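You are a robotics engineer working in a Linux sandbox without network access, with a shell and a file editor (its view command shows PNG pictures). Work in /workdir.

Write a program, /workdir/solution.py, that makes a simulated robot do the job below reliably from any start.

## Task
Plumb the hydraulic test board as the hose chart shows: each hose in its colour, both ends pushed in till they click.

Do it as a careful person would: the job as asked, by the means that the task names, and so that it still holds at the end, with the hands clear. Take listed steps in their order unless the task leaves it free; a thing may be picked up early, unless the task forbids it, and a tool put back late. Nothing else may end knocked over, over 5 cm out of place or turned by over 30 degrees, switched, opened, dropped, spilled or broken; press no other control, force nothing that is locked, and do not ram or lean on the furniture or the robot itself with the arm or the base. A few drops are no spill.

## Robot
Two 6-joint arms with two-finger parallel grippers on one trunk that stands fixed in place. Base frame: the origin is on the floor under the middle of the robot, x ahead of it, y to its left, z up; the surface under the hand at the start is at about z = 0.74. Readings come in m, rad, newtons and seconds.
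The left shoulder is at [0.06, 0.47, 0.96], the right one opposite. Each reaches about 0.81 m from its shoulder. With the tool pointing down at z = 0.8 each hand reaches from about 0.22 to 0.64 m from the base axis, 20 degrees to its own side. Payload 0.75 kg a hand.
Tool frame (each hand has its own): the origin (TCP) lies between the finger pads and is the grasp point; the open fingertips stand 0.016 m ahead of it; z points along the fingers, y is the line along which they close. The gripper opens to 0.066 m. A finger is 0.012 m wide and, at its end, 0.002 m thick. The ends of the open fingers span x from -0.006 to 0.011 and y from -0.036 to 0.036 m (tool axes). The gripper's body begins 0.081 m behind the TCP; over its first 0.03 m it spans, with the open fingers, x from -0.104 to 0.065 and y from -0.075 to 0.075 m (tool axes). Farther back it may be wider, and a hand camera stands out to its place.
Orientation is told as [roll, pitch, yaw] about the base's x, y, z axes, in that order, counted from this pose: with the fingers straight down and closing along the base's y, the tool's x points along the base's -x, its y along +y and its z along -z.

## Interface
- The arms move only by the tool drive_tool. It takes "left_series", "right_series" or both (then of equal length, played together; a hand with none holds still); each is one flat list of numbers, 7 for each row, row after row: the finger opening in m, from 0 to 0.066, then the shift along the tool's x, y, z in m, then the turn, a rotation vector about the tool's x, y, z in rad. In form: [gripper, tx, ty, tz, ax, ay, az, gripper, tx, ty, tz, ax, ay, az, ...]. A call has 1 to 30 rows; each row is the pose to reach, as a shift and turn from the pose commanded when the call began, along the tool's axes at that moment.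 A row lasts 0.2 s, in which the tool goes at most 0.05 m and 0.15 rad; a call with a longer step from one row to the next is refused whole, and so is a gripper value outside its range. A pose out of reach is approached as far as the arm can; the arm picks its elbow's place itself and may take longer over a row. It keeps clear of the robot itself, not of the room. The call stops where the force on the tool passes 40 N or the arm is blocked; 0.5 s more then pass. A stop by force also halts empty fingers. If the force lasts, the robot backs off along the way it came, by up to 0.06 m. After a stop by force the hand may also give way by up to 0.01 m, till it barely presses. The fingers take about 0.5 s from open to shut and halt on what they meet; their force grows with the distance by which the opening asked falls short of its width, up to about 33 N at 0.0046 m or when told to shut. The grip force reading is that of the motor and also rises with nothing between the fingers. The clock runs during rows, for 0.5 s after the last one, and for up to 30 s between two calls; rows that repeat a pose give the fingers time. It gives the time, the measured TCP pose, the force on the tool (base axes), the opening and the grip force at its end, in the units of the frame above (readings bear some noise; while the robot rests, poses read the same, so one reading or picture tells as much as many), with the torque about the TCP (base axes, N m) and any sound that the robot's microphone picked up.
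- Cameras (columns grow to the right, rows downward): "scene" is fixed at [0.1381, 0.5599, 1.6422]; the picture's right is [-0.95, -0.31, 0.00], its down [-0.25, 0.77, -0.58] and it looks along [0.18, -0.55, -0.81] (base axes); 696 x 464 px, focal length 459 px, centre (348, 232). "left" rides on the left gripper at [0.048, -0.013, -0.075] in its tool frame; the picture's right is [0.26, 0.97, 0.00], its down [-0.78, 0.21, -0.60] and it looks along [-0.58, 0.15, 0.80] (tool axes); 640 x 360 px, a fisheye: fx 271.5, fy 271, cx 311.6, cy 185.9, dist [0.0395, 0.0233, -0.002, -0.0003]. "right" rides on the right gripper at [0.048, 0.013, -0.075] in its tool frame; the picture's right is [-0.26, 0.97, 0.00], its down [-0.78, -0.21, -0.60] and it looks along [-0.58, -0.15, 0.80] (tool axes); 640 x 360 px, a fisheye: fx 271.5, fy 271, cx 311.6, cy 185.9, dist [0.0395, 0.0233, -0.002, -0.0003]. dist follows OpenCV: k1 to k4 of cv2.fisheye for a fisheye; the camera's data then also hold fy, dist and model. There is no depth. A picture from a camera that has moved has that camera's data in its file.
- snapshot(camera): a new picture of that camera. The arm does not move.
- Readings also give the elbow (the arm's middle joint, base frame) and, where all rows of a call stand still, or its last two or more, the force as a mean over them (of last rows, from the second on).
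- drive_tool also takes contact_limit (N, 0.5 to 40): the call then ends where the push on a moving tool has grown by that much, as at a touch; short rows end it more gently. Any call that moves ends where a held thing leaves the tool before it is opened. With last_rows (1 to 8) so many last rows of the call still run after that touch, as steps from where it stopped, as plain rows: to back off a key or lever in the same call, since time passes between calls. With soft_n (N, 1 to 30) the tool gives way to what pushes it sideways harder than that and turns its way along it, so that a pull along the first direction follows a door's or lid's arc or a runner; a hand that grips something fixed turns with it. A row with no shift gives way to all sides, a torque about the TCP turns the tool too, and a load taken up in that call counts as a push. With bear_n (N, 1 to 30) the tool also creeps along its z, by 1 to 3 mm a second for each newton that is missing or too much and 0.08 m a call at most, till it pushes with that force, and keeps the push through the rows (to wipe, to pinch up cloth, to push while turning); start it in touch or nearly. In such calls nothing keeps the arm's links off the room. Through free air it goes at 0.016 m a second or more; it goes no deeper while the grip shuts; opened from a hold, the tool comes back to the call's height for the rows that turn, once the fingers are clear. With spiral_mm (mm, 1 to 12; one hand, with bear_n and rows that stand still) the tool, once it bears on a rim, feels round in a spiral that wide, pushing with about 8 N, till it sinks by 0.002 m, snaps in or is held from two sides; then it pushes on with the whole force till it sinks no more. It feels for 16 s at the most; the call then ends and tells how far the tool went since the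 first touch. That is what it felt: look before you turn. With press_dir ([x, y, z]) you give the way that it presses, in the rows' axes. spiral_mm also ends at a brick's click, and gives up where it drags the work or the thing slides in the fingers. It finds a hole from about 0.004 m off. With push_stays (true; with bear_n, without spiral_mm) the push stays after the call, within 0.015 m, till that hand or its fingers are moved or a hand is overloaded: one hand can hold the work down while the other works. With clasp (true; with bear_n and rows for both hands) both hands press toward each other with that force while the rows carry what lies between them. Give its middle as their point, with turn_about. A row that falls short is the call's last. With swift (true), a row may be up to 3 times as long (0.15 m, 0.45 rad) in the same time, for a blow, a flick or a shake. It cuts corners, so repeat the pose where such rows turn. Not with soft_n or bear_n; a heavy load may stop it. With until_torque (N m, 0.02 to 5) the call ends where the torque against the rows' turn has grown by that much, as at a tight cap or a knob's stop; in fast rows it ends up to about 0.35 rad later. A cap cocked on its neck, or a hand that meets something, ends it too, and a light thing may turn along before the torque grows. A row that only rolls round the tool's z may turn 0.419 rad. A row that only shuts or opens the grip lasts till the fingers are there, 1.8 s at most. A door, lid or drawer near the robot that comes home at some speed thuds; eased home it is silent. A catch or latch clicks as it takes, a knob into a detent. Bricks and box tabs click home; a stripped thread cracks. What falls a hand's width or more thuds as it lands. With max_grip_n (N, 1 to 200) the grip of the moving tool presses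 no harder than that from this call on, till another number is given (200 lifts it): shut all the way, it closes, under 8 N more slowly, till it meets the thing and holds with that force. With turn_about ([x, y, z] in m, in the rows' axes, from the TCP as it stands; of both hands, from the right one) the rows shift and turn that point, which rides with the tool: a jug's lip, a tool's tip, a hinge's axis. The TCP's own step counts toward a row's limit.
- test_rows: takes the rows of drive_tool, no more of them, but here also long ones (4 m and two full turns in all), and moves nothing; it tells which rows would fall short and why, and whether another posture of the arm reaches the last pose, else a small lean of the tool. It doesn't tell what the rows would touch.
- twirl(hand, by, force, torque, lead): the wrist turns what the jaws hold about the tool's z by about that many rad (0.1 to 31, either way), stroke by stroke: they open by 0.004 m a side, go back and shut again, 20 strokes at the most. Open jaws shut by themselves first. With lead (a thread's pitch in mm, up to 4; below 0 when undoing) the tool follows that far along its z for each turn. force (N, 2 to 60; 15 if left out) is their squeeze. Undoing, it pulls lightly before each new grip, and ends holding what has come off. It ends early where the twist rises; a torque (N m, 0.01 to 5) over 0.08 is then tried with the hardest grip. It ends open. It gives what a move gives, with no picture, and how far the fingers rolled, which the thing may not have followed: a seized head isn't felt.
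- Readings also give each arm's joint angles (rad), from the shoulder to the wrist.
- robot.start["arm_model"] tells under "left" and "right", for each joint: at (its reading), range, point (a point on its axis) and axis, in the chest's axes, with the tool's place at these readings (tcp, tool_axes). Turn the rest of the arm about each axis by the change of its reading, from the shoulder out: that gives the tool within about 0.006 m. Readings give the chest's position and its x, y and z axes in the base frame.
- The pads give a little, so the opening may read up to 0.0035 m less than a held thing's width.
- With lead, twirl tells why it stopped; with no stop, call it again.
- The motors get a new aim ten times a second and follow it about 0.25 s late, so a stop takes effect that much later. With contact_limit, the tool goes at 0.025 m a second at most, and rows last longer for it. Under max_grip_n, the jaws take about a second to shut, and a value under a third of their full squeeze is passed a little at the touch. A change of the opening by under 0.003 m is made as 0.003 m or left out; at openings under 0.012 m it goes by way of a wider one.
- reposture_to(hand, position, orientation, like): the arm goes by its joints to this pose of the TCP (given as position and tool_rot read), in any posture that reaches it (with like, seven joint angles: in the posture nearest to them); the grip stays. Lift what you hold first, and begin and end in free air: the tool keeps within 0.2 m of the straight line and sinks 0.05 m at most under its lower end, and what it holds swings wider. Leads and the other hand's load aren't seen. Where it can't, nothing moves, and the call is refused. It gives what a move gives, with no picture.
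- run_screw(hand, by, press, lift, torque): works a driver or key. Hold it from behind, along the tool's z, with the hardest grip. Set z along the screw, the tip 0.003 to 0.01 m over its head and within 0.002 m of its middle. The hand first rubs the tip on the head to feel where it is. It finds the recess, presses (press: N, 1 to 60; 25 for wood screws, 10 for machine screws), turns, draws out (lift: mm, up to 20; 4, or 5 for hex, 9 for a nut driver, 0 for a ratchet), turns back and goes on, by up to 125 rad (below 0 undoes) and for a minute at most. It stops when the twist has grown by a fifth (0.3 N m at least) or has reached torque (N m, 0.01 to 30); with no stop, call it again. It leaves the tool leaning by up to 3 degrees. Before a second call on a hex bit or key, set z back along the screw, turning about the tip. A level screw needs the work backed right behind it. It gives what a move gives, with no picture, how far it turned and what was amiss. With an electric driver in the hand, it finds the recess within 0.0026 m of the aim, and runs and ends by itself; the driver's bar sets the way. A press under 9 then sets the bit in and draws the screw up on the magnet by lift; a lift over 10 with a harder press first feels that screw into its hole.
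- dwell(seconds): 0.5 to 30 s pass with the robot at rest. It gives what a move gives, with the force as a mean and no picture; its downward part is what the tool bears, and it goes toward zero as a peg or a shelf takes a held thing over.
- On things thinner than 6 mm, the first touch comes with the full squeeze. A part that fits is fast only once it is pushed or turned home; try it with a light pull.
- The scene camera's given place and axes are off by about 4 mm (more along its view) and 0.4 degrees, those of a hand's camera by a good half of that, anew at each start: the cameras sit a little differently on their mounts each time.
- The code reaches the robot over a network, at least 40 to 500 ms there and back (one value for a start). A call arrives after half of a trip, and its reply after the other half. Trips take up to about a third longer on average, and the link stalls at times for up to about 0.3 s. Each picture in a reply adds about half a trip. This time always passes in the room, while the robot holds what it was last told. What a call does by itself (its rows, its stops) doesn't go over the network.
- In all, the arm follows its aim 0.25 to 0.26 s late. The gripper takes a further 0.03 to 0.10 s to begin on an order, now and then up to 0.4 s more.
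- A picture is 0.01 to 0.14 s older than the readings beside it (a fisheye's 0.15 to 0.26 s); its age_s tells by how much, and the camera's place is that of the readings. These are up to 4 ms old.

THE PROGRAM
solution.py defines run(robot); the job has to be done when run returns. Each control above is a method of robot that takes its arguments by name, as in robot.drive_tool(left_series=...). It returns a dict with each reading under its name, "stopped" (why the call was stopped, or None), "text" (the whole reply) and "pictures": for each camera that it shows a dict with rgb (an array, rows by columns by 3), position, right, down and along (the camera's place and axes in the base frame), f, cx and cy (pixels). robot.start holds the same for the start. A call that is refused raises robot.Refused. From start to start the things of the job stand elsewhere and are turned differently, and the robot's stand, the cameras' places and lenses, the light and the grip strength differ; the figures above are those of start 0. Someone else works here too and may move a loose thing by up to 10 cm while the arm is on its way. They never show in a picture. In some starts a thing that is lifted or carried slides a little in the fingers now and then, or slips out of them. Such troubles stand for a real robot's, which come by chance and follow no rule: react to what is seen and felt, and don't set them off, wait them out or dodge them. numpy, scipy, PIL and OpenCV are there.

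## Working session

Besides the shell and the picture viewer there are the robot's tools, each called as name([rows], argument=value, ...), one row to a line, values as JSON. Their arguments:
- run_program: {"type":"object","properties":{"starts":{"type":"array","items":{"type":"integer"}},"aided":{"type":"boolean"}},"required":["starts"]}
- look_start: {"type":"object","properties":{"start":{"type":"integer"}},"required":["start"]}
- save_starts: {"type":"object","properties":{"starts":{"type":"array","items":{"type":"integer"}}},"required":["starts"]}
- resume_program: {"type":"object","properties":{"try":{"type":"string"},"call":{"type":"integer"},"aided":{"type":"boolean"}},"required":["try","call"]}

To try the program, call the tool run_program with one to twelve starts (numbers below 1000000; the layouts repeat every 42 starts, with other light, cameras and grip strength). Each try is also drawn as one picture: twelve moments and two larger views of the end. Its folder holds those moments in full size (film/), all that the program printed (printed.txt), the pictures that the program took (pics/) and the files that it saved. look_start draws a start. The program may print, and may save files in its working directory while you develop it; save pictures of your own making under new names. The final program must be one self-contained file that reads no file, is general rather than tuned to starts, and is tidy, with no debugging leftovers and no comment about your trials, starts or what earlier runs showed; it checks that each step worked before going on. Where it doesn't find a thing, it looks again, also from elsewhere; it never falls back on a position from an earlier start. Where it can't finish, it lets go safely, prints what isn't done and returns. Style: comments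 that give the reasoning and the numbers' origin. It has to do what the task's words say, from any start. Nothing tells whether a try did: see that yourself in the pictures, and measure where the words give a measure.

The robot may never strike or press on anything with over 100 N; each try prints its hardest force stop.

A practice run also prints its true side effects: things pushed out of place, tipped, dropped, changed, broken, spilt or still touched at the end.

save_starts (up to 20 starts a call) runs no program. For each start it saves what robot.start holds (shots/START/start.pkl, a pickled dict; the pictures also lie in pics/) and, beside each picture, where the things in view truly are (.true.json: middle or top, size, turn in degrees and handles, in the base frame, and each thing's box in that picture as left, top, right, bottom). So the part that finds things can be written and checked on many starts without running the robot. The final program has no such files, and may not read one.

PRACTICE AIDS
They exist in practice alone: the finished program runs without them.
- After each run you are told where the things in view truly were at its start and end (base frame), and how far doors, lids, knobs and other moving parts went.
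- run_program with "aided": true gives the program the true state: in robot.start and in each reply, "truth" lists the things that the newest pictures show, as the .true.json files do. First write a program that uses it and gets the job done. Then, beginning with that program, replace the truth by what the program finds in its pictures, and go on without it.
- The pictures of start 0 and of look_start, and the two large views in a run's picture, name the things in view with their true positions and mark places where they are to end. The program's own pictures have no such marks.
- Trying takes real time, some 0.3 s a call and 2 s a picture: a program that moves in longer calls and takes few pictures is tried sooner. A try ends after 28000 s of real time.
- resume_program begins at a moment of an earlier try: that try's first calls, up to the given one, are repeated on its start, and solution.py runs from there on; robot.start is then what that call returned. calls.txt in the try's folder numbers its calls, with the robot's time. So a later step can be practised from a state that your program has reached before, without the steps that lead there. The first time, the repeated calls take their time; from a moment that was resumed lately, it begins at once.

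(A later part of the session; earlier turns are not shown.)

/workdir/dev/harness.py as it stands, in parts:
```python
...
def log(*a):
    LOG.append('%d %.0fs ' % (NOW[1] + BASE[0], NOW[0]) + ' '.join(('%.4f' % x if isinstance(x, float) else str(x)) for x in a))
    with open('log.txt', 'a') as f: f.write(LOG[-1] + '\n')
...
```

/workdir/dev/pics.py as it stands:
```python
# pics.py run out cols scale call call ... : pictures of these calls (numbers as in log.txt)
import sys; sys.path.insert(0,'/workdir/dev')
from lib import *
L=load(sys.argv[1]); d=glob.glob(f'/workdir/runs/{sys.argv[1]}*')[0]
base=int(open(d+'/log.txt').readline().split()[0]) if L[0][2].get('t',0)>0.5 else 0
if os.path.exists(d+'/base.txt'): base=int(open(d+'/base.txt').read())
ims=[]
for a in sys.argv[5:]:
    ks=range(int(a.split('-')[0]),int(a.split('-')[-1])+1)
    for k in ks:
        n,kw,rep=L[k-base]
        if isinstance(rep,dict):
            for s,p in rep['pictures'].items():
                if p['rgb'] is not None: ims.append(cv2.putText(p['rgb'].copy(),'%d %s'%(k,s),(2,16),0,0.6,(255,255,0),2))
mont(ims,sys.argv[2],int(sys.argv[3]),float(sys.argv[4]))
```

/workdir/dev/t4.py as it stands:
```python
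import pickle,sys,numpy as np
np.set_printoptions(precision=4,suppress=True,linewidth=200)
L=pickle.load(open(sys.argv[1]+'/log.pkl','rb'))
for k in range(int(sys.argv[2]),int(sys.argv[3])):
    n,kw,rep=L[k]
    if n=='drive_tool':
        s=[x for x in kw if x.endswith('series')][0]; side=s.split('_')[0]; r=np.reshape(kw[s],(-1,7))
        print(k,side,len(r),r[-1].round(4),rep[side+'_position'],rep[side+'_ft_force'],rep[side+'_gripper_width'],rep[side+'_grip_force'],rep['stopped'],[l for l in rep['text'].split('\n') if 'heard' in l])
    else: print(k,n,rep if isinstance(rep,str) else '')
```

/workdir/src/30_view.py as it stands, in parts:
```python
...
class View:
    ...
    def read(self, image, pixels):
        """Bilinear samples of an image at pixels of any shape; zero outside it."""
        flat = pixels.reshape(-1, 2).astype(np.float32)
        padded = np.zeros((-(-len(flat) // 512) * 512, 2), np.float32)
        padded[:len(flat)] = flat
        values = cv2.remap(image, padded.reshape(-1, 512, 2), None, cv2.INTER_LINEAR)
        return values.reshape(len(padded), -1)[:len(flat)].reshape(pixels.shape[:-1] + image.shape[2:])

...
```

```bash
cd /workdir; bash dev/brief.sh 035_start16 | cut -c1-400; bash dev/brief.sh 035_start8 | sed 's/<[0-9]* on board[^>]*>/B/g' | cut -c1-500
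```

```text
 <10 left [ 0.2 -0.4  0.5 -3.3  1.8  2.5 -1.2  0.2 -0.5  0.1 -0.1  0.   0.   0.1 -0.4] [ 0.3333 -0.0926 -0.0168] [0> <27 right [ 0.7  0.1 -0.2 -1.8  1.  -1.   2.9 -0.5 -0.2 -0.1 -0.3  0.  -0.5 -0.1 -1.5] [ 0.3455 -0.0866  0.0042] [> <28 [0.09 0.14 0.09 0.16 0.13 0.12 0.14 0.15 0.08 0.15 0.14]>
34 74s passes [('white', 'left'), ('blue', 'right'), ('yellow', 'right')]:
34 74s give white left: pick[dip1 s0.84 th-90.0 b24.8 n-2.6 w12.2] laid
52 112s receive white right: cl? pick[dip-2 s0.54 th-94.6 b23.4 n-3.2 w12.2] laid
74 174s give blue right: pick[dip1 s0.72 th90.2 b23.5 n3.7 w12.2] laid
92 208s receive blue left: pick[dip2 s0.71 th-89.2 b24.5 n-1.9 w12.2] <108 REFUSED reposture_to it found no way there; nothing moved> laid
115 261s give yellow right: <121 crowded 0> pick[dip-0 s0.69 th90.7 b23.3 n-0.4 w12.2] laid
133 299s receive yellow left: pick[dip3 s0.71 th-89.8 b23.7 n-2.1 w12.2] laid
159 353s passes []:
159 353s plug green 3 : <165 crowded 0> <165 crowded 0> LOOSE pick[dip0 s0.78 th90.3 b23.5 n-1.5 w12.2] laid
176 386s plug green 3 : pick[dip1 s0.82 th51.5 b23.7 n0.7 w12.2] az-20 t(0.7,-6.4,0.8) t(0.2,-0.3,-2.2) SNAP push(-10.0)
198 424s plug green stick base @3: ? pick[dip33 s0.72 th52.6 b26.3 n1.0 w12.2] az-90 t(2.2,5.6,1.3) t(0.7,-0.4,-2.6) SNAP push(-10.1)
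221 467s plug yellow 2 : pick[dip-0 s0.83 th52.3 b24.7 n0.3 w12.2] az-25 t(1.7,-6.4,0.9) t(1.1,-0.2,-1.7) SNAP push(-9.7)
245 511s plug yellow boom rod @2: ? pick[dip30 s0.65 th52.1 b21.3 n4.3 w12.0] az-75 t(2.0,6.2,1.0) t(2.2,-0.4,-0.8) push(-5.2) SNAP STOP@269 rock(-12.5)
272 565s plug yellow 1 : pick[dip10 s0.81 th53.0 b23.5 n0.8 w12.2] az-15 t(1.4,-6.9,1.0) t(0.8,0.0,-2.5) SNAP push(-9.5)
296 608s plug yellow boom base @1: ? pick[dip9 s0.79 th52.4 b21.8 n1.9 w12.0] az-95 t(0.5,7.4,0.2) t(1.5,-0.5,-3.2) SNAP push(-9.6)
323 661s plug blue T : pick[dip23 s0.70 th52.4 b23.6 n4.3 w12.2] az-15 t(1.5,-7.4,0.3) t(0.3,0.0,-3.2) SNAP push(-9.8)
347 704s plug blue tank @T: ? pick[dip-2 s0.79 th63.5 b20.8 n0.4 w12.2] az-75 t(1.9,6.3,0.8) t(1.4,-0.3,-1.9) SNAP push(-9.7)
373 754s plug red P : pick[dip0 s0.85 th52.9 b25.5 n-0.6 w12.2] az-15 t(1.0,-6.7,0.3) t(0.9,0.0,-3.5) SNAP push(-10.0)
397 800s plug red pump @P: ? pick[dip0 s0.84 th57.0 b23.5 n0.8 w12.2] az-85 t(1.4,5.9,1.0) t(0.5,-0.1,-2.6) SNAP push(-9.8)
424 858s plug green 4 : <430 crowded 0> <430 crowded 0> LOOSE pick[dip1 s0.72 th90.0 b23.7 n-0.5 w12.2] laid
441 886s plug green 4 : pick[dip9 s0.76 th51.9 b24.3 n1.9 w12.2] az15 t(1.6,6.1,0.0) t(0.5,0.4,-3.0) SNAP push(-9.7)
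463 924s plug green stick rod @4: ? pick[dip16 s0.69 th52.2 b23.1 n2.8 w10.6] az85 t(1.7,-6.5,0.2) t(1.1,-0.3,-3.5) SNAP push(-9.6)
486 970s plug white 5 : pick[dip1 s0.79 th51.2 b23.7 n-1.0 w12.3] az15 t(2.5,5.6,-0.0) t(1.7,0.3,-2.4) push(-7.0) SNAP rock(-12.1)
511 1016s plug white bucket base @5: ? pick[dip24 s0.77 th52.0 b22.7 n4.6 w12.0] az65 t(0.6,-7.4,-0.5) t(0.0,0.2,-3.6) SNAP push(-9.2)
536 1070s plug white 6 : pick[dip-8 s0.82 th51.7 b20.5 n-0.3 w12.0] az15 t(1.7,7.2,-0.9) t(-0.8,0.6,-4.5) SNAP push(-10.0)
562 1117s plug white bucket rod @6: ? pick[dip11 s0.79 th51.8 b21.4 n2.2 w12.2] az85 t(0.8,-6.6,-0.6) t(0.3,0.1,-4.2) SNAP push(-9.7)
588 1168s inspect left:
593 1179s inspect right: <598 END> <598 real 2620 cpu 58>
 <10 left [ 0.8 -0.8  0.7 -2.4 -0.5 -0.8  1.1  2.   2.3 -0.1 -0.2 -0.   0.4 -0.1 -0.6] [ 0.3518 -0.0869  0.0017] [0> <27 right [ 0.6 -0.1  0.1 -1.2 -1.3 -2.8  1.1  1.9 -1.6 -0.2 -0.2 -0.  -0.4 -0.1 -0.6] [ 0.353 -0.086  0.004] [0.9> <28 [0.1  0.1  0.12 0.12 0.08 0.16 0.11 0.15 0.16 0.18 0.11 0.19]>
34 73s passes [('white', 'left'), ('blue', 'right'), ('yellow', 'right')]:
34 73s give white left: pick[dip1 s0.80 th90.7 b24.3 n3.3 w12.2] laid
52 106s receive white right: cl? pick[dip6 s0.54 th-90.4 b22.8 n-3.5 w12.2] <68 REFUSED reposture_to it found no way there; nothing moved> laid
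76 162s give blue right: <82 crowded 1> pick[dip2 s0.72 th89.5 b28.2 n3.1 w12.2] laid
96 198s receive blue left: pick[dip6 s0.68 th-89.0 b23.5 n-3.2 w12.2] <112 REFUSED reposture_to it found no way there; nothing moved> laid
119 249s give yellow right: <125 crowded 0> pick[dip-4 s0.75 th-94.2 b23.6 n-0.4 w12.0] THUD <137 DEVDROP 0.53 [ 0.069 -0.163  0.895] w 0.0000> <138 LOST>
139 285s receive yellow left: B B B B B B B B
172 335s passes [('yellow', 'right')]:
172 335s give yellow right: pick[dip1 s0.75 th89.0 b23.9 n3.3 w12.2] laid
190 371s receive yellow left: pick[dip8 s0.72 th-89.8 b22.9 n-3.2 w12.2] THUD <206 DEVDROP 0.27 [0.027 0.131 1.008] w 0.0000> <208 LOST>
216 422s passes []:
216 422s plug green 3 : pick[dip0 s0.78 th51.8 b25.8 n-0.2 w12.2] az-20 t(2.3,-6.0,0.6) t(0.6,0.1,-3.8) SNAP push(-10.4)
238 459s plug green stick base @3: ? pick[dip31 s0.66 th53.1 b24.8 n3.7 w11.5] az-90 t(2.2,6.3,1.0) t(0.3,2.7,1.1) t(-0.9,-0.5,-2.8) SNAP push(-9.3)
263 507s plug yellow 2 : pick[dip0 s0.79 th51.9 b23.9 n1.4 w12.2] az-30 t(2.2,-6.6,-0.0) t(0.9,0.4,-3.9) SNAP push(-9.7)
287 551s plug yellow boom rod @2: ? pick[dip23 s0.67 th52.6 b24.7 n4.2 w12.2] az-75 t(1.2,7.6,0.7) t(0.5,-0.3,-2.6) SNAP push(-9.7)
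311 598s plug yellow 1 : pick[dip27 s0.70 th53.3 b23.4 n3.7 w10.8] az-20 THUD <332 DEVDROP 0.43 [0.066 0.198 0.924] w 0.0000> <335 LOST>
335 651s plug yellow 1 : pick[dip1 s0.77 th57.3 b23.0 n3.0 w12.2] az-20 THUD <352 DEVDROP 0.26 [0.025 0.284 0.946] w 0.0000> <355 LOST>
355 688s plug yellow 1 : pick[dip-1 s0.75 th62.5 b22.1 n2.1 w12.2] az-10 <372 SHORT left hand out of reach, approached as far as the arm can: row 10 (row 10: the arm would meet the robot's> t(0.4,-6.2,0.9) t(0.2,0.4,-3.0) <375 SHORT left hand out of reach, approached as far as the arm can: row 1 (row 1: the arm would meet the robot's b> push(-4.0) <377 SHORT left hand out of reach, approached as far as the arm can: row 1 (row 1: the arm would meet the robot's b> rock(-4.1) <379 SHORT left hand o
410 774s plug yellow 1 : pick[dip-1 s0.77 th52.7 b24.8 n2.3 w12.2] az-15 t(1.8,-6.1,0.9) t(-0.6,0.3,-3.3) SNAP push(-9.4)
430 807s plug yellow boom base @1: ? pick[dip-1 s0.76 th60.2 b27.8 n1.7 w12.2] az-95 <446 DEVDROP 0.40 [0.053 0.181 0.834] w 0.0000> <451 LOST>
451 845s plug yellow boom base @1: ? cl? LOOSE pick[dip32 s0.60 th-89.0 b58.1 n-2.1 w2.3] <469 DEVDROP 0.43 [0.072 0.174 0.862] w 0.0000> <471 LOST>
471 880s plug yellow boom base @1: ? pick[dip17 s0.72 th52.7 b21.4 n4.8 w12.2] az-95 t(1.0,6.3,1.7) t(-1.1,-0.4,-2.8) SNAP push(-10.0)
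497 930s plug blue T : pick[dip18 s0.70 th52.4 b22.9 n4.6 w12.2] az-15 t(1.8,-4.1,0.6) t(1.0,0.5,-3.5) SNAP push(-9.9)
521 972s plug blue tank @T: ? pick[dip-1 s0.76 th62.9 b23.0 n0.6 w12.2] az-75 <540 DEVDROP 0.96 [0.176 0.117 0.851] w 0.0000> <543 LOST>
543 1010s plug blue tank @T: ? ? ? ? ? ? ? ? ? ? ? ? ? ?
576 1089s plug blue tank @T: ? ? ? ? ? ? ? ? ? ? ? ? ? ?
608 1171s plug red P : pick[dip0 s0.80 th52.0 b25.0 n-0.5 w12.2] az-15 t(1.0,-7.2,0.2) t(0.9,0.9,-2.1) SNAP push(-9.7)
631 1215s plug red pump @P: ? pick[dip0 s0.81 th52.2 b25.3 n-0.7 w12.2] az-85 <647 DEVDROP 0.44 [0.042 0.219 0.821] w 0.0000> <652 LOST>
652 1251s plug red pump @P: ? pick[dip-0 s0.81 th63.3 b23.4 n1.7 w12.2] az-80 t(1.8,6.3,0.2) t(-0.3,-0.4,-3.7) SNAP push(-9.4)
680 1302s plug green 4 : pick[dip-1 s0.75 th52.2 b22.4 n-0.3 w12.2] az25 t(2.5,5.7,-0.1) t(0.9,0.3,-2.4) SNAP push(-9.9)
704 1342s plug green stick rod @4: ? pick[dip20 s0.72 th52.7 b23.9 n3.4 w11.7] az85 t(1.4,-7.0,-0.2) t(0.6,0.2,-3.5) SNAP push(-9.5)
728 1391s plug white 5 : pick[dip18 s0.76 th51.3 b22.3 n3.6 w12.2] az15 t(2.0,6.8,-0.4) t(0.7,0.1,-2.8) SNAP push(-9.2)
752 1432s plug white bucket base @5: ? pick[dip2 s0.80 th57.1 b24.2 n0.8 w12.0] az75 t(0.7,-6.8,-0.3) t(0.9,0.2,-3.0) SNAP push(-9.6)
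775 1479s plug white 6 : pick[dip1 s0.79 th52.6 b22.6 n0.5 w12.2] az15 t(3.0,6.5,-0.2) t(1.5,0.2,-2.5) push(-7.9) rock(-9.3) rock(-9.5) slide-5.0 t(3.2,7.2,0.5) t(2.5,0.4,-0.9) push(-8.4) STOP@805 rock(-9.8) rock(-9.8) slide-3.5 laid
816 1554s plug white 6 : pick[dip2 s0.81 th52.4 b24.2 n-1.5 w10.8] THUD, THUD, THUD <830 DEVDROP 0.65 [-0.053 -0.384  0.92 ] w 0.0000> <831 LOST>
831 1574s plug white 6 : L L L L L L L L cl? L cl? L L L L L L L cl?
879 1686s plug white 6 : L L L <887 TROUBLE 5.1186 3> <889 TROUBLE 4.9288 3> cl? L L L L L cl? L <913 TROUBLE 4.3313 3> cl? L L L L L L L
930 1823s inspect left:
935 1833s inspect right:
940 1843s plug blue tank @T: ? ? ? ? ? cl? ? cl? <964 TROUBLE 5.0185 3> ? ? ? ? ? ? cl? cl? ? cl? ?
997 2000s plug blue tank @T: ? ? ? ? ? cl? ? cl? <1018 TROUBLE 4.7213 3> ? ? ? ? ? ? cl? ? cl? ?
1048 2150s plug white 6 : L cl? L L L L L L L L <1078 TROUBLE 4.9540 3> cl? <1081 TROUBLE 6.5585 3> <1084 TROUBLE 6.3351 3> cl? L L L L L L L
1101 2287s plug white 6 : L L L L L L L L L L L L L L L L
1138 2368s inspect left:
1143 2379s inspect right: <1148 END> <1148 real 4875 cpu 188>
```

View /workdir/runs/035_start8/film.png

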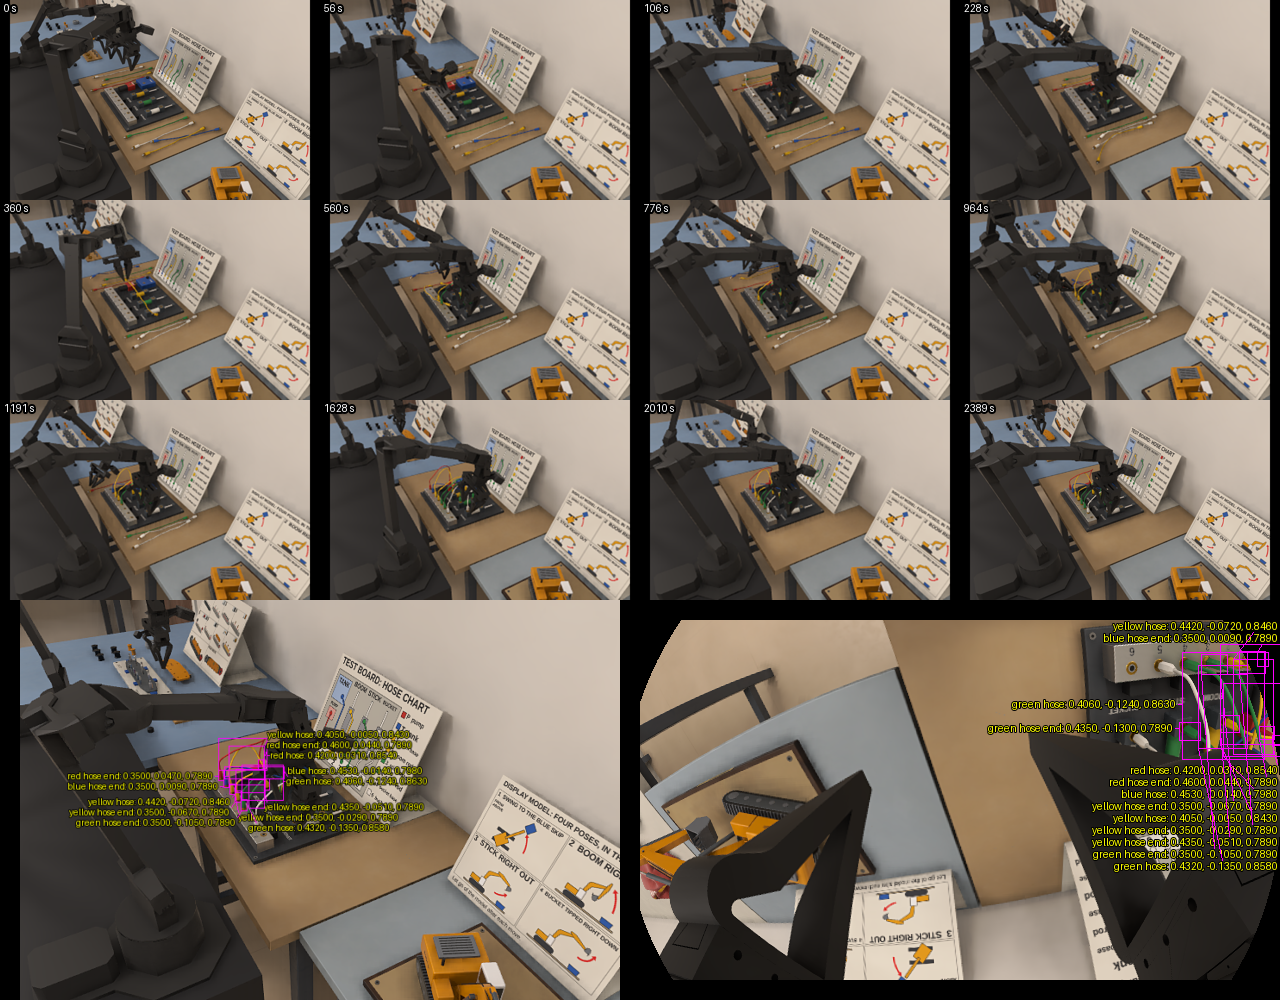

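```bash
cd /workdir; awk '$1>=775 && $1<=816' runs/035_start8/log.txt | cut -c1-220; python3 dev/t4.py runs/035_start8 792 812 | cut -c1-200; python3 dev/pics.py 035_start8 v/a.png 2 1.2 786-815
```

```text
775 1479s   ck
775 1479s == plug white 6 anchor None
777 1485s  near ends white ['mid [ 0.2998 -0.3652  0.7463] az -171 dip 0 s 0.72']
781 1491s   close look mid [ 0.2995 -0.3651  0.745 ] az -171 dip 1 s 0.75 
783 1494s   above mid [ 0.2996 -0.365   0.745 ] az -171 dip 2 s 0.78 now 0.79 firm [52. 24.  0.  0.  0.] 0.0240 [0.33 0.63 1.92 0.11 1.23 0.1 ]
786 1497s   picked mid [ 0.2996 -0.3651  0.745 ] az -171 dip 1 s 0.79  miss [ 0.6 -0.5  1.1] theta 52.6 back 22.6 n 0.5 y -0.6 w 0.0122
787 1499s   landing [ 0.372 -0.388  0.746]
788 1502s   dangle mid [ 0.2472 -0.4392  0.9706] az -171 dip 20 s 1.00 [ 0.17 -0.28  2.16  0.    1.56  0.01]
788 1502s   port 6 az 15 [ 1.01  0.39  2.5   0.92 -0.75 -0.25]
793 1510s   hold: slide 0.0 score 0.44 w 0.0122 
793 1510s   rings 1 [0.  0.5 0.2]
794 1513s   tap    tip 3.0 6.5 -0.2 [-1.  -4.3 13.3]
795 1516s   tap    tip 1.5 0.2 -2.5 [ 1.4 -1.4 10.9]
796 1517s   push   tip 3.4 0.2 -7.9 [-7.4 -7.6 29.8]
797 1520s   rock   tip 3.3 0.3 -9.3 [7.2 4.5 9.9]
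798 1523s   rock   tip 3.5 0.2 -9.5 [ 4.2  3.3 24.3]
801 1526s   hold: slide -5.0 score 0.41 w 0.0120 
801 1526s   rings 1 [0.  0.3 0.1]
802 1529s   tap    tip 3.2 7.2 0.5 [ 1.  -2.  15.1]
803 1532s   tap    tip 2.5 0.4 -0.9 [ 2.5 -0.9  9.3]
804 1533s   push   tip 4.1 0.3 -8.4 [-4.4 -7.9 27.4]
805 1535s STOPPED right joints allow a turn about the tool's z of: [3.142, -2.793] | stops so far: 1, the hardest at 40 N | stopped in row 8 (right hand): the force on the tool passed its limit at 40 N (the readings ar
805 1535s   rock   tip 0.6 0.2 -9.8 [-3.6  0.7  2.9]
806 1538s   rock   tip 0.6 0.2 -9.8 [-0.3  0.7 14.6]
809 1541s   hold: slide -3.5 score 0.31 w 0.0106 
812 1547s   dangle mid [ 0.5534 -0.4464  0.9693] az -180 dip 65 s 1.00 [ 0.06  0.16  1.71 -0.04  0.79  0.08]
816 1554s   laid mid [ 0.3244 -0.4461  0.7461] az -180 dip -0 s 1.00 [0.06 0.63 1.92 0.04 1.24 0.03]
816 1554s   ck
816 1554s == plug white 6 anchor None
792 reposture_to 
793 right 6 [ 0.      0.0052  0.03    0.0502  0.1792 -0.1902 -0.1411] [0.342, -0.2236, 0.8541] [-3.4, -5.6, 4.1] 0.0122 32.7 None []
794 right 6 [ 0.      0.0246 -0.0077  0.0156  0.012   0.0081 -0.009 ] [0.343, -0.2247, 0.8264] [-0.6, 1.5, 3.9] 0.0122 33.3 None []
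795 snapshot 
796 right 11 [ 0.      0.0244  0.003   0.0152  0.0058  0.0207 -0.0082] [0.3447, -0.2184, 0.8072] [-1.0, -4.3, 13.3] 0.0122 33.5 None []
797 right 12 [ 0.     -0.     -0.006  -0.0001  0.0017  0.      0.0014] [0.3452, -0.2249, 0.805] [1.4, -1.4, 10.9] 0.0122 33.0 None []
798 right 4 [ 0.      0.0139 -0.0029  0.0081  0.009   0.0287 -0.0085] [0.3469, -0.2245, 0.7994] [-7.4, -7.6, 29.8] 0.0122 32.5 None []
799 right 10 [ 0.     -0.0005 -0.002  -0.0042 -0.     -0.0005  0.0028] [0.347, -0.2244, 0.7981] [7.2, 4.5, 9.9] 0.012 33.3 None []
800 right 10 [ 0.      0.0064 -0.0022  0.0025  0.0056  0.0168 -0.0106] [0.3472, -0.2244, 0.7979] [4.2, 3.3, 24.3] 0.012 32.9 None []
801 right 4 [ 0.     -0.0393  0.0109 -0.0142 -0.0251 -0.0702  0.039 ] [0.3471, -0.2237, 0.8111] [3.1, 5.2, -10.3] 0.012 32.4 None []
802 right 5 [ 0.     -0.0088  0.0017 -0.0123 -0.0082 -0.0019 -0.0093] [0.3431, -0.2243, 0.8262] [3.0, 5.5, -8.4] 0.012 33.0 None []
803 snapshot 
804 right 11 [ 0.      0.033  -0.0014  0.0208  0.0158  0.0256 -0.0175] [0.3448, -0.218, 0.8028] [1.0, -2.0, 15.1] 0.012 33.0 None []
805 right 12 [ 0.     -0.0005 -0.0061 -0.0006  0.0014  0.      0.0014] [0.3459, -0.2247, 0.8015] [2.5, -0.9, 9.3] 0.012 32.9 None []
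806 right 4 [ 0.      0.0133 -0.0022  0.0089  0.009   0.0294 -0.0073] [0.3476, -0.2246, 0.7945] [-4.4, -7.9, 27.4] 0.012 32.8 None []
807 right 10 [ 0.      0.0054 -0.0043 -0.0021  0.0072  0.0115 -0.0081] [0.3444, -0.2254, 0.7932] [-3.6, 0.7, 2.9] 0.0106 32.4 stopped in row 8 (right hand): the force on the tool passed its limit at 4
808 right 10 [ 0.      0.0132 -0.0054  0.0003  0.0086  0.0434 -0.0048] [0.3447, -0.2255, 0.7934] [-0.3, 0.7, 14.6] 0.0106 33.2 None []
809 right 4 [ 0.     -0.0313  0.0086 -0.0138 -0.028  -0.0478  0.0159] [0.3465, -0.2224, 0.8112] [2.9, 5.3, -10.1] 0.0106 33.1 None []
810 right 5 [ 0.     -0.01    0.0017 -0.01    0.0029 -0.0132  0.0031] [0.346, -0.223, 0.826] [4.0, 5.6, -8.2] 0.0106 32.8 None []
811 snapshot 
```

View /workdir/v/a.png

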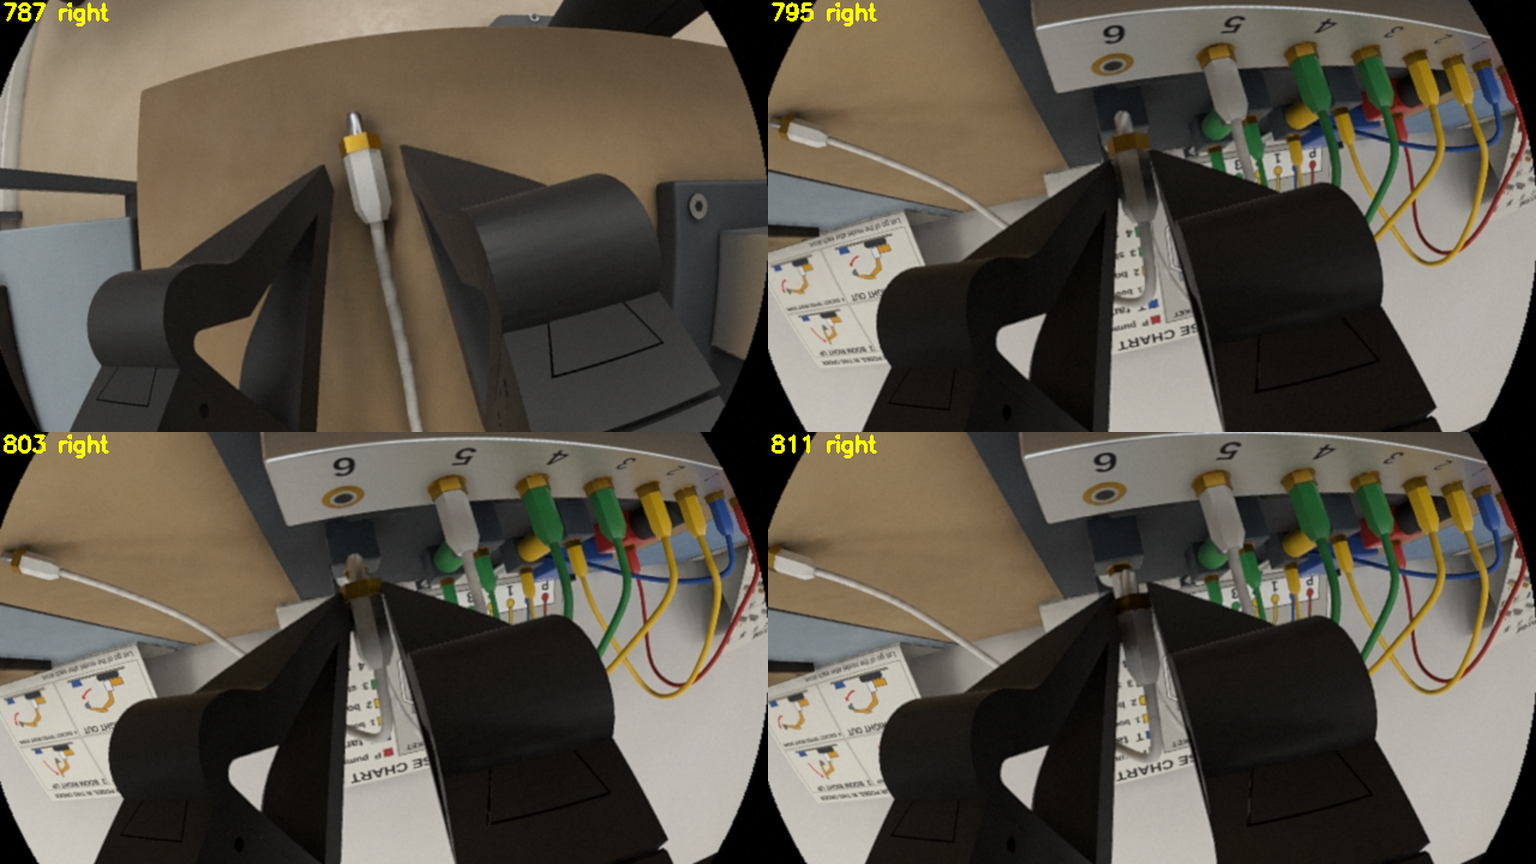

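```bash
cd /workdir; cat > dev/m6.py <<'E'
import re,glob,sys,numpy as np
rows=[]
for d in sorted(glob.glob('/workdir/runs/0*')):
    if d.split('/')[-1][:3]<sys.argv[1]: continue
    try: L=open(d+'/log.txt').read().split('\n')
    except: continue
    taps=[]; snap=False; port=None
    for l in L:
        w=l.split()
        if len(w)<4: continue
        if w[2]=='port': port=' '.join(w[3:w.index('az')]); az=float(w[w.index('az')+1])
        if w[2]=='picked': m=re.search(r'dip (\S+) s.*theta (\S+) back (\S+) n (\S+) y \S+ w (\S+)',l); pk=[float(x) for x in m.groups()]
        if w[2]=='hold:': taps=[]; snap=False
        if w[2]=='tap': taps.append([float(x) for x in w[4:7]])
        if w[2]=='HEARD' and 'snap' in l: snap=True
        if w[2]=='push':
            t=np.array(taps); p=np.array([float(x) for x in w[4:7]]); rim=t[:,2].max()
            rows.append((d.split('/')[-1],port,az,len(t),*t[-1,:2],t[-1,2]-rim,*(p[:2]-t[-1,:2]),p[2]-rim,snap,*pk))
rows.sort(key=lambda r:-r[6])
for r in rows[:int(sys.argv[2])]+[r for r in rows[int(sys.argv[2]):] if not r[10]]: print('%-12s %-11s az%4.0f n%d tap %5.1f %5.1f sink %5.1f veer %5.1f %5.1f depth %5.1f %-5s dip %3.0f th %4.1f b %4.1f n %4.1f w %.4f'%r)
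A=np.array([r[2:11] for r in rows],float); print(len(A),'fails',(A[:,8]==0).sum())
for name,m in(('front',abs(A[:,0])<45),('side',abs(A[:,0])>=45)):
    m=m&(A[:,8]>0); print(name,m.sum(),'tap',A[m,2:4].mean(0).round(2),A[m,2:4].std(0).round(2),'veer',A[m,5:7].mean(0).round(2),A[m,5:7].std(0).round(2),'final',(A[m,2:4]+A[m,5:7]).mean(0).round(2),(A[m,2:4]+A[m,5:7]).std(0).round(2),'corr sink',np.corrcoef(A[m,2],A[m,4])[0,1].round(2))
E
python3 dev/m6.py 030 40
```

```text
Traceback (most recent call last):
  File "/workdir/dev/m6.py", line 17, in <module>
    t=np.array(taps); p=np.array([float(x) for x in w[4:7]]); rim=t[:,2].max()
                                                                  ~^^^^^
IndexError: too many indices for array: array is 1-dimensional, but 2 were indexed
```

```bash
cd /workdir; sed -i "s/if w\[2\]=='push':/if w[2]=='push' and taps:/" dev/m6.py; python3 dev/m6.py 030 40
```

```text
Traceback (most recent call last):
  File "/workdir/dev/m6.py", line 14, in <module>
    if w[2]=='tap': taps.append([float(x) for x in w[4:7]])
                                 ~~~~~^^^
ValueError: could not convert string to float: 'tip'
```

```bash
cd /workdir; sed -i "s/        w=l.split()/        w=[x for x in l.replace(' tip ',' ').replace('tap ','tap x ').replace('push ','push x ').split()]; w=[x for i,x in enumerate(w) if not (i==4 and w[2] in('tap','push') and 0)]/" dev/m6.py; grep -h " tap " runs/030_start1/log.txt | head -2; grep -h " tap " runs/033_start6/log.txt | head -2; python3 dev/m6.py 033 40
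```

```text
166 369s   tap    tip 0.4 2.7 0.6 [-3.1  5.8 15.7]
167 372s   tap    tip -0.1 -0.2 -3.2 [-1.   5.2 11.9]
035_start8   6           az  15 n2 tap   2.5   0.4 sink  -1.4 veer   1.6  -0.1 depth  -8.9 False dip   1 th 52.6 b 22.6 n  0.5 w 0.0122
033_start6   P           az -15 n2 tap   1.5  -0.4 sink  -1.7 veer   0.7  -0.3 depth  -5.5 True  dip  11 th 52.3 b 22.3 n  4.0 w 0.0122
035_start16  boom rod    az -75 n2 tap   2.2  -0.4 sink  -1.8 veer   2.1   0.3 depth  -6.2 False dip  30 th 52.1 b 21.3 n  4.3 w 0.0120
033_start6   6           az   5 n2 tap   0.7   0.0 sink  -2.0 veer   0.4  -0.4 depth  -9.0 True  dip  17 th 52.3 b 25.2 n  3.8 w 0.0122
034_start17  3           az -20 n2 tap   1.7  -0.0 sink  -2.2 veer   1.1  -0.3 depth  -9.9 True  dip  -0 th 52.4 b 22.4 n  0.6 w 0.0122
033_start7   5           az  15 n2 tap   1.0  -0.1 sink  -2.2 veer   0.0   0.4 depth  -8.5 True  dip   0 th 52.5 b 25.0 n  1.6 w 0.0121
033_start7   boom rod    az -75 n2 tap   0.4   1.3 sink  -2.3 veer   0.4  -0.3 depth -10.0 True  dip  25 th 51.1 b 22.2 n  5.4 w 0.0105
035_start8   4           az  25 n2 tap   0.9   0.3 sink  -2.3 veer   0.6   0.0 depth  -9.8 True  dip  -1 th 52.2 b 22.4 n -0.3 w 0.0122
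035_start8   6           az  15 n2 tap   1.5   0.2 sink  -2.3 veer   1.9   0.0 depth  -7.7 False dip   1 th 52.6 b 22.6 n  0.5 w 0.0122
035_start8   P           az -15 n2 tap   0.9   0.9 sink  -2.3 veer   0.2  -0.4 depth  -9.9 True  dip   0 th 52.0 b 25.0 n -0.5 w 0.0122
035_start16  5           az  15 n2 tap   1.7   0.3 sink  -2.4 veer   1.8   0.2 depth  -7.0 False dip   1 th 51.2 b 23.7 n -1.0 w 0.0123
035_start8   5           az  15 n2 tap   0.7   0.1 sink  -2.4 veer   0.1  -0.1 depth  -8.8 True  dip  18 th 51.3 b 22.3 n  3.6 w 0.0122
033_start6   T           az -15 n2 tap   1.2  -0.2 sink  -2.5 veer   0.6  -0.3 depth -10.2 True  dip   5 th 51.8 b 24.1 n -0.5 w 0.0122
034_start17  bucket base az  65 n2 tap   0.1  -0.5 sink  -2.5 veer   0.0  -0.5 depth -10.2 True  dip   3 th 57.3 b 23.8 n  2.9 w 0.0122
033_start6   stick base  az -95 n4 tap   2.0  -0.3 sink  -2.6 veer   0.4   0.4 depth -10.8 True  dip  34 th 52.4 b 23.6 n  2.7 w 0.0120
033_start7   6           az  15 n2 tap   1.6  -0.5 sink  -2.6 veer  -0.1   0.4 depth  -8.0 True  dip   0 th 52.0 b 25.3 n  0.7 w 0.0105
034_start17  6           az  15 n2 tap   1.2  -0.5 sink  -2.6 veer   0.2  -0.2 depth  -8.9 True  dip   0 th 52.1 b 23.9 n -1.0 w 0.0122
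033_start6   2           az -20 n2 tap   0.8  -0.3 sink  -2.6 veer   0.7  -0.4 depth -10.6 True  dip   2 th 52.1 b 24.0 n  0.2 w 0.0122
033_start6   1           az -15 n2 tap   1.1  -0.4 sink  -2.6 veer   0.9   0.1 depth -11.1 True  dip   0 th 51.6 b 22.7 n  0.7 w 0.0122
033_start7   T           az -15 n2 tap   0.8   0.2 sink  -2.6 veer   0.5  -0.1 depth  -9.4 True  dip   2 th 52.8 b 24.5 n  1.0 w 0.0121
033_start7   bucket rod  az  85 n2 tap   0.3  -1.2 sink  -2.6 veer  -0.5   0.1 depth  -9.0 True  dip   0 th 56.9 b 23.4 n -0.1 w 0.0121
034_start10  2           az -30 n2 tap   1.6  -0.1 sink  -2.6 veer  -0.1  -0.1 depth -10.4 True  dip  -2 th 52.3 b 24.2 n  2.0 w 0.0123
035_start16  2           az -25 n2 tap   1.1  -0.2 sink  -2.6 veer   0.6  -0.3 depth -10.6 True  dip  -0 th 52.3 b 24.7 n  0.3 w 0.0122
033_start6   boom rod    az -75 n3 tap   1.1  -0.4 sink  -2.7 veer   0.6   0.1 depth -10.5 True  dip  18 th 52.8 b 23.0 n  4.0 w 0.0122
033_start7   tank        az -80 n2 tap   0.9   0.9 sink  -2.7 veer   0.4   0.1 depth  -9.4 True  dip   7 th 52.3 b 22.6 n  1.3 w 0.0117
033_start7   P           az -15 n2 tap   2.4   0.2 sink  -2.7 veer   0.7  -0.2 depth  -8.4 True  dip   1 th 52.0 b 24.8 n -0.4 w 0.0121
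035_start16  tank        az -75 n2 tap   1.4  -0.3 sink  -2.7 veer   0.8   0.2 depth -10.5 True  dip  -2 th 63.5 b 20.8 n  0.4 w 0.0122
035_start8   bucket base az  75 n2 tap   0.9   0.2 sink  -2.7 veer   0.9  -0.1 depth  -9.3 True  dip   2 th 57.1 b 24.2 n  0.8 w 0.0120
033_start6   tank        az -75 n2 tap   2.2  -0.2 sink  -2.8 veer   0.2   0.2 depth  -9.7 True  dip   2 th 57.0 b 22.9 n  0.6 w 0.0122
034_start10  3           az -75 n3 tap   2.8  -0.0 sink  -2.8 veer   0.4  -0.2 depth -10.9 True  dip   1 th 52.2 b 24.7 n  0.6 w 0.0123
033_start7   2           az -15 n3 tap   1.4   0.7 sink  -2.9 veer   0.1  -0.6 depth -10.2 True  dip  -1 th 52.4 b 24.8 n  0.3 w 0.0121
034_start17  2           az -25 n2 tap   1.0   0.1 sink  -2.9 veer   1.0  -0.1 depth -10.3 True  dip  -0 th 57.1 b 24.9 n -0.5 w 0.0122
033_start7   3           az -25 n2 tap   1.6   0.8 sink  -3.0 veer   0.4  -0.6 depth  -8.6 True  dip  -0 th 52.2 b 24.9 n  0.1 w 0.0121
035_start16  3           az -20 n2 tap   0.2  -0.3 sink  -3.0 veer   0.4  -0.2 depth -10.8 True  dip   1 th 51.5 b 23.7 n  0.7 w 0.0122
035_start16  4           az  15 n2 tap   0.5   0.4 sink  -3.0 veer   0.1   0.1 depth  -9.7 True  dip   9 th 51.9 b 24.3 n  1.9 w 0.0122
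033_start6   4           az  15 n2 tap   0.6   0.1 sink  -3.1 veer   0.2  -0.3 depth  -9.4 True  dip  -1 th 52.8 b 23.8 n  0.4 w 0.0122
035_start16  bucket base az  65 n2 tap   0.0   0.2 sink  -3.1 veer   0.3  -0.1 depth  -8.7 True  dip  24 th 52.0 b 22.7 n  4.6 w 0.0120
033_start7   stick rod   az  85 n2 tap  -0.2  -0.9 sink  -3.3 veer   0.6  -0.4 depth  -9.1 True  dip   9 th 51.5 b 23.9 n  2.1 w 0.0121
035_start8   boom rod    az -75 n2 tap   0.5  -0.3 sink  -3.3 veer   0.5   0.1 depth -10.4 True  dip  23 th 52.6 b 24.7 n  4.2 w 0.0122
035_start8   stick rod   az  85 n2 tap   0.6   0.2 sink  -3.3 veer   0.3  -0.3 depth  -9.3 True  dip  20 th 52.7 b 23.9 n  3.4 w 0.0117
033_start7   pump        az -85 n2 tap   0.7   0.5 sink  -3.5 veer   1.3   0.4 depth  -8.9 False dip   5 th 50.7 b 23.2 n  1.5 w 0.0121
033_start6   6           az  15 n2 tap   0.7  -0.2 sink  -3.6 veer   1.7  -0.5 depth  -6.9 False dip   4 th 51.6 b 22.1 n  0.9 w 0.0122
035_start8   1           az -10 n2 tap   0.2   0.4 sink  -3.9 veer  -0.2  -0.1 depth  -4.9 False dip  -1 th 62.5 b 22.1 n  2.1 w 0.0122
035_start8   1           az -10 n2 tap   0.2   0.3 sink  -3.9 veer  -0.1  -0.1 depth  -5.6 False dip  -1 th 62.5 b 22.1 n  2.1 w 0.0122
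035_start8   1           az -10 n2 tap   0.0   0.2 sink  -4.0 veer  -0.1  -0.2 depth  -5.4 False dip  -1 th 62.5 b 22.1 n  2.1 w 0.0122
86 fails 9
front 39 tap [0.94 0.05] [0.63 0.4 ] veer [ 0.44 -0.17] [0.38 0.28] final [ 1.38 -0.13] [0.78 0.4 ] corr sink 0.36
side 38 tap [ 0.54 -0.1 ] [0.8  0.54] veer [0.35 0.03] [0.43 0.27] final [ 0.89 -0.07] [0.93 0.57] corr sink 0.42
```

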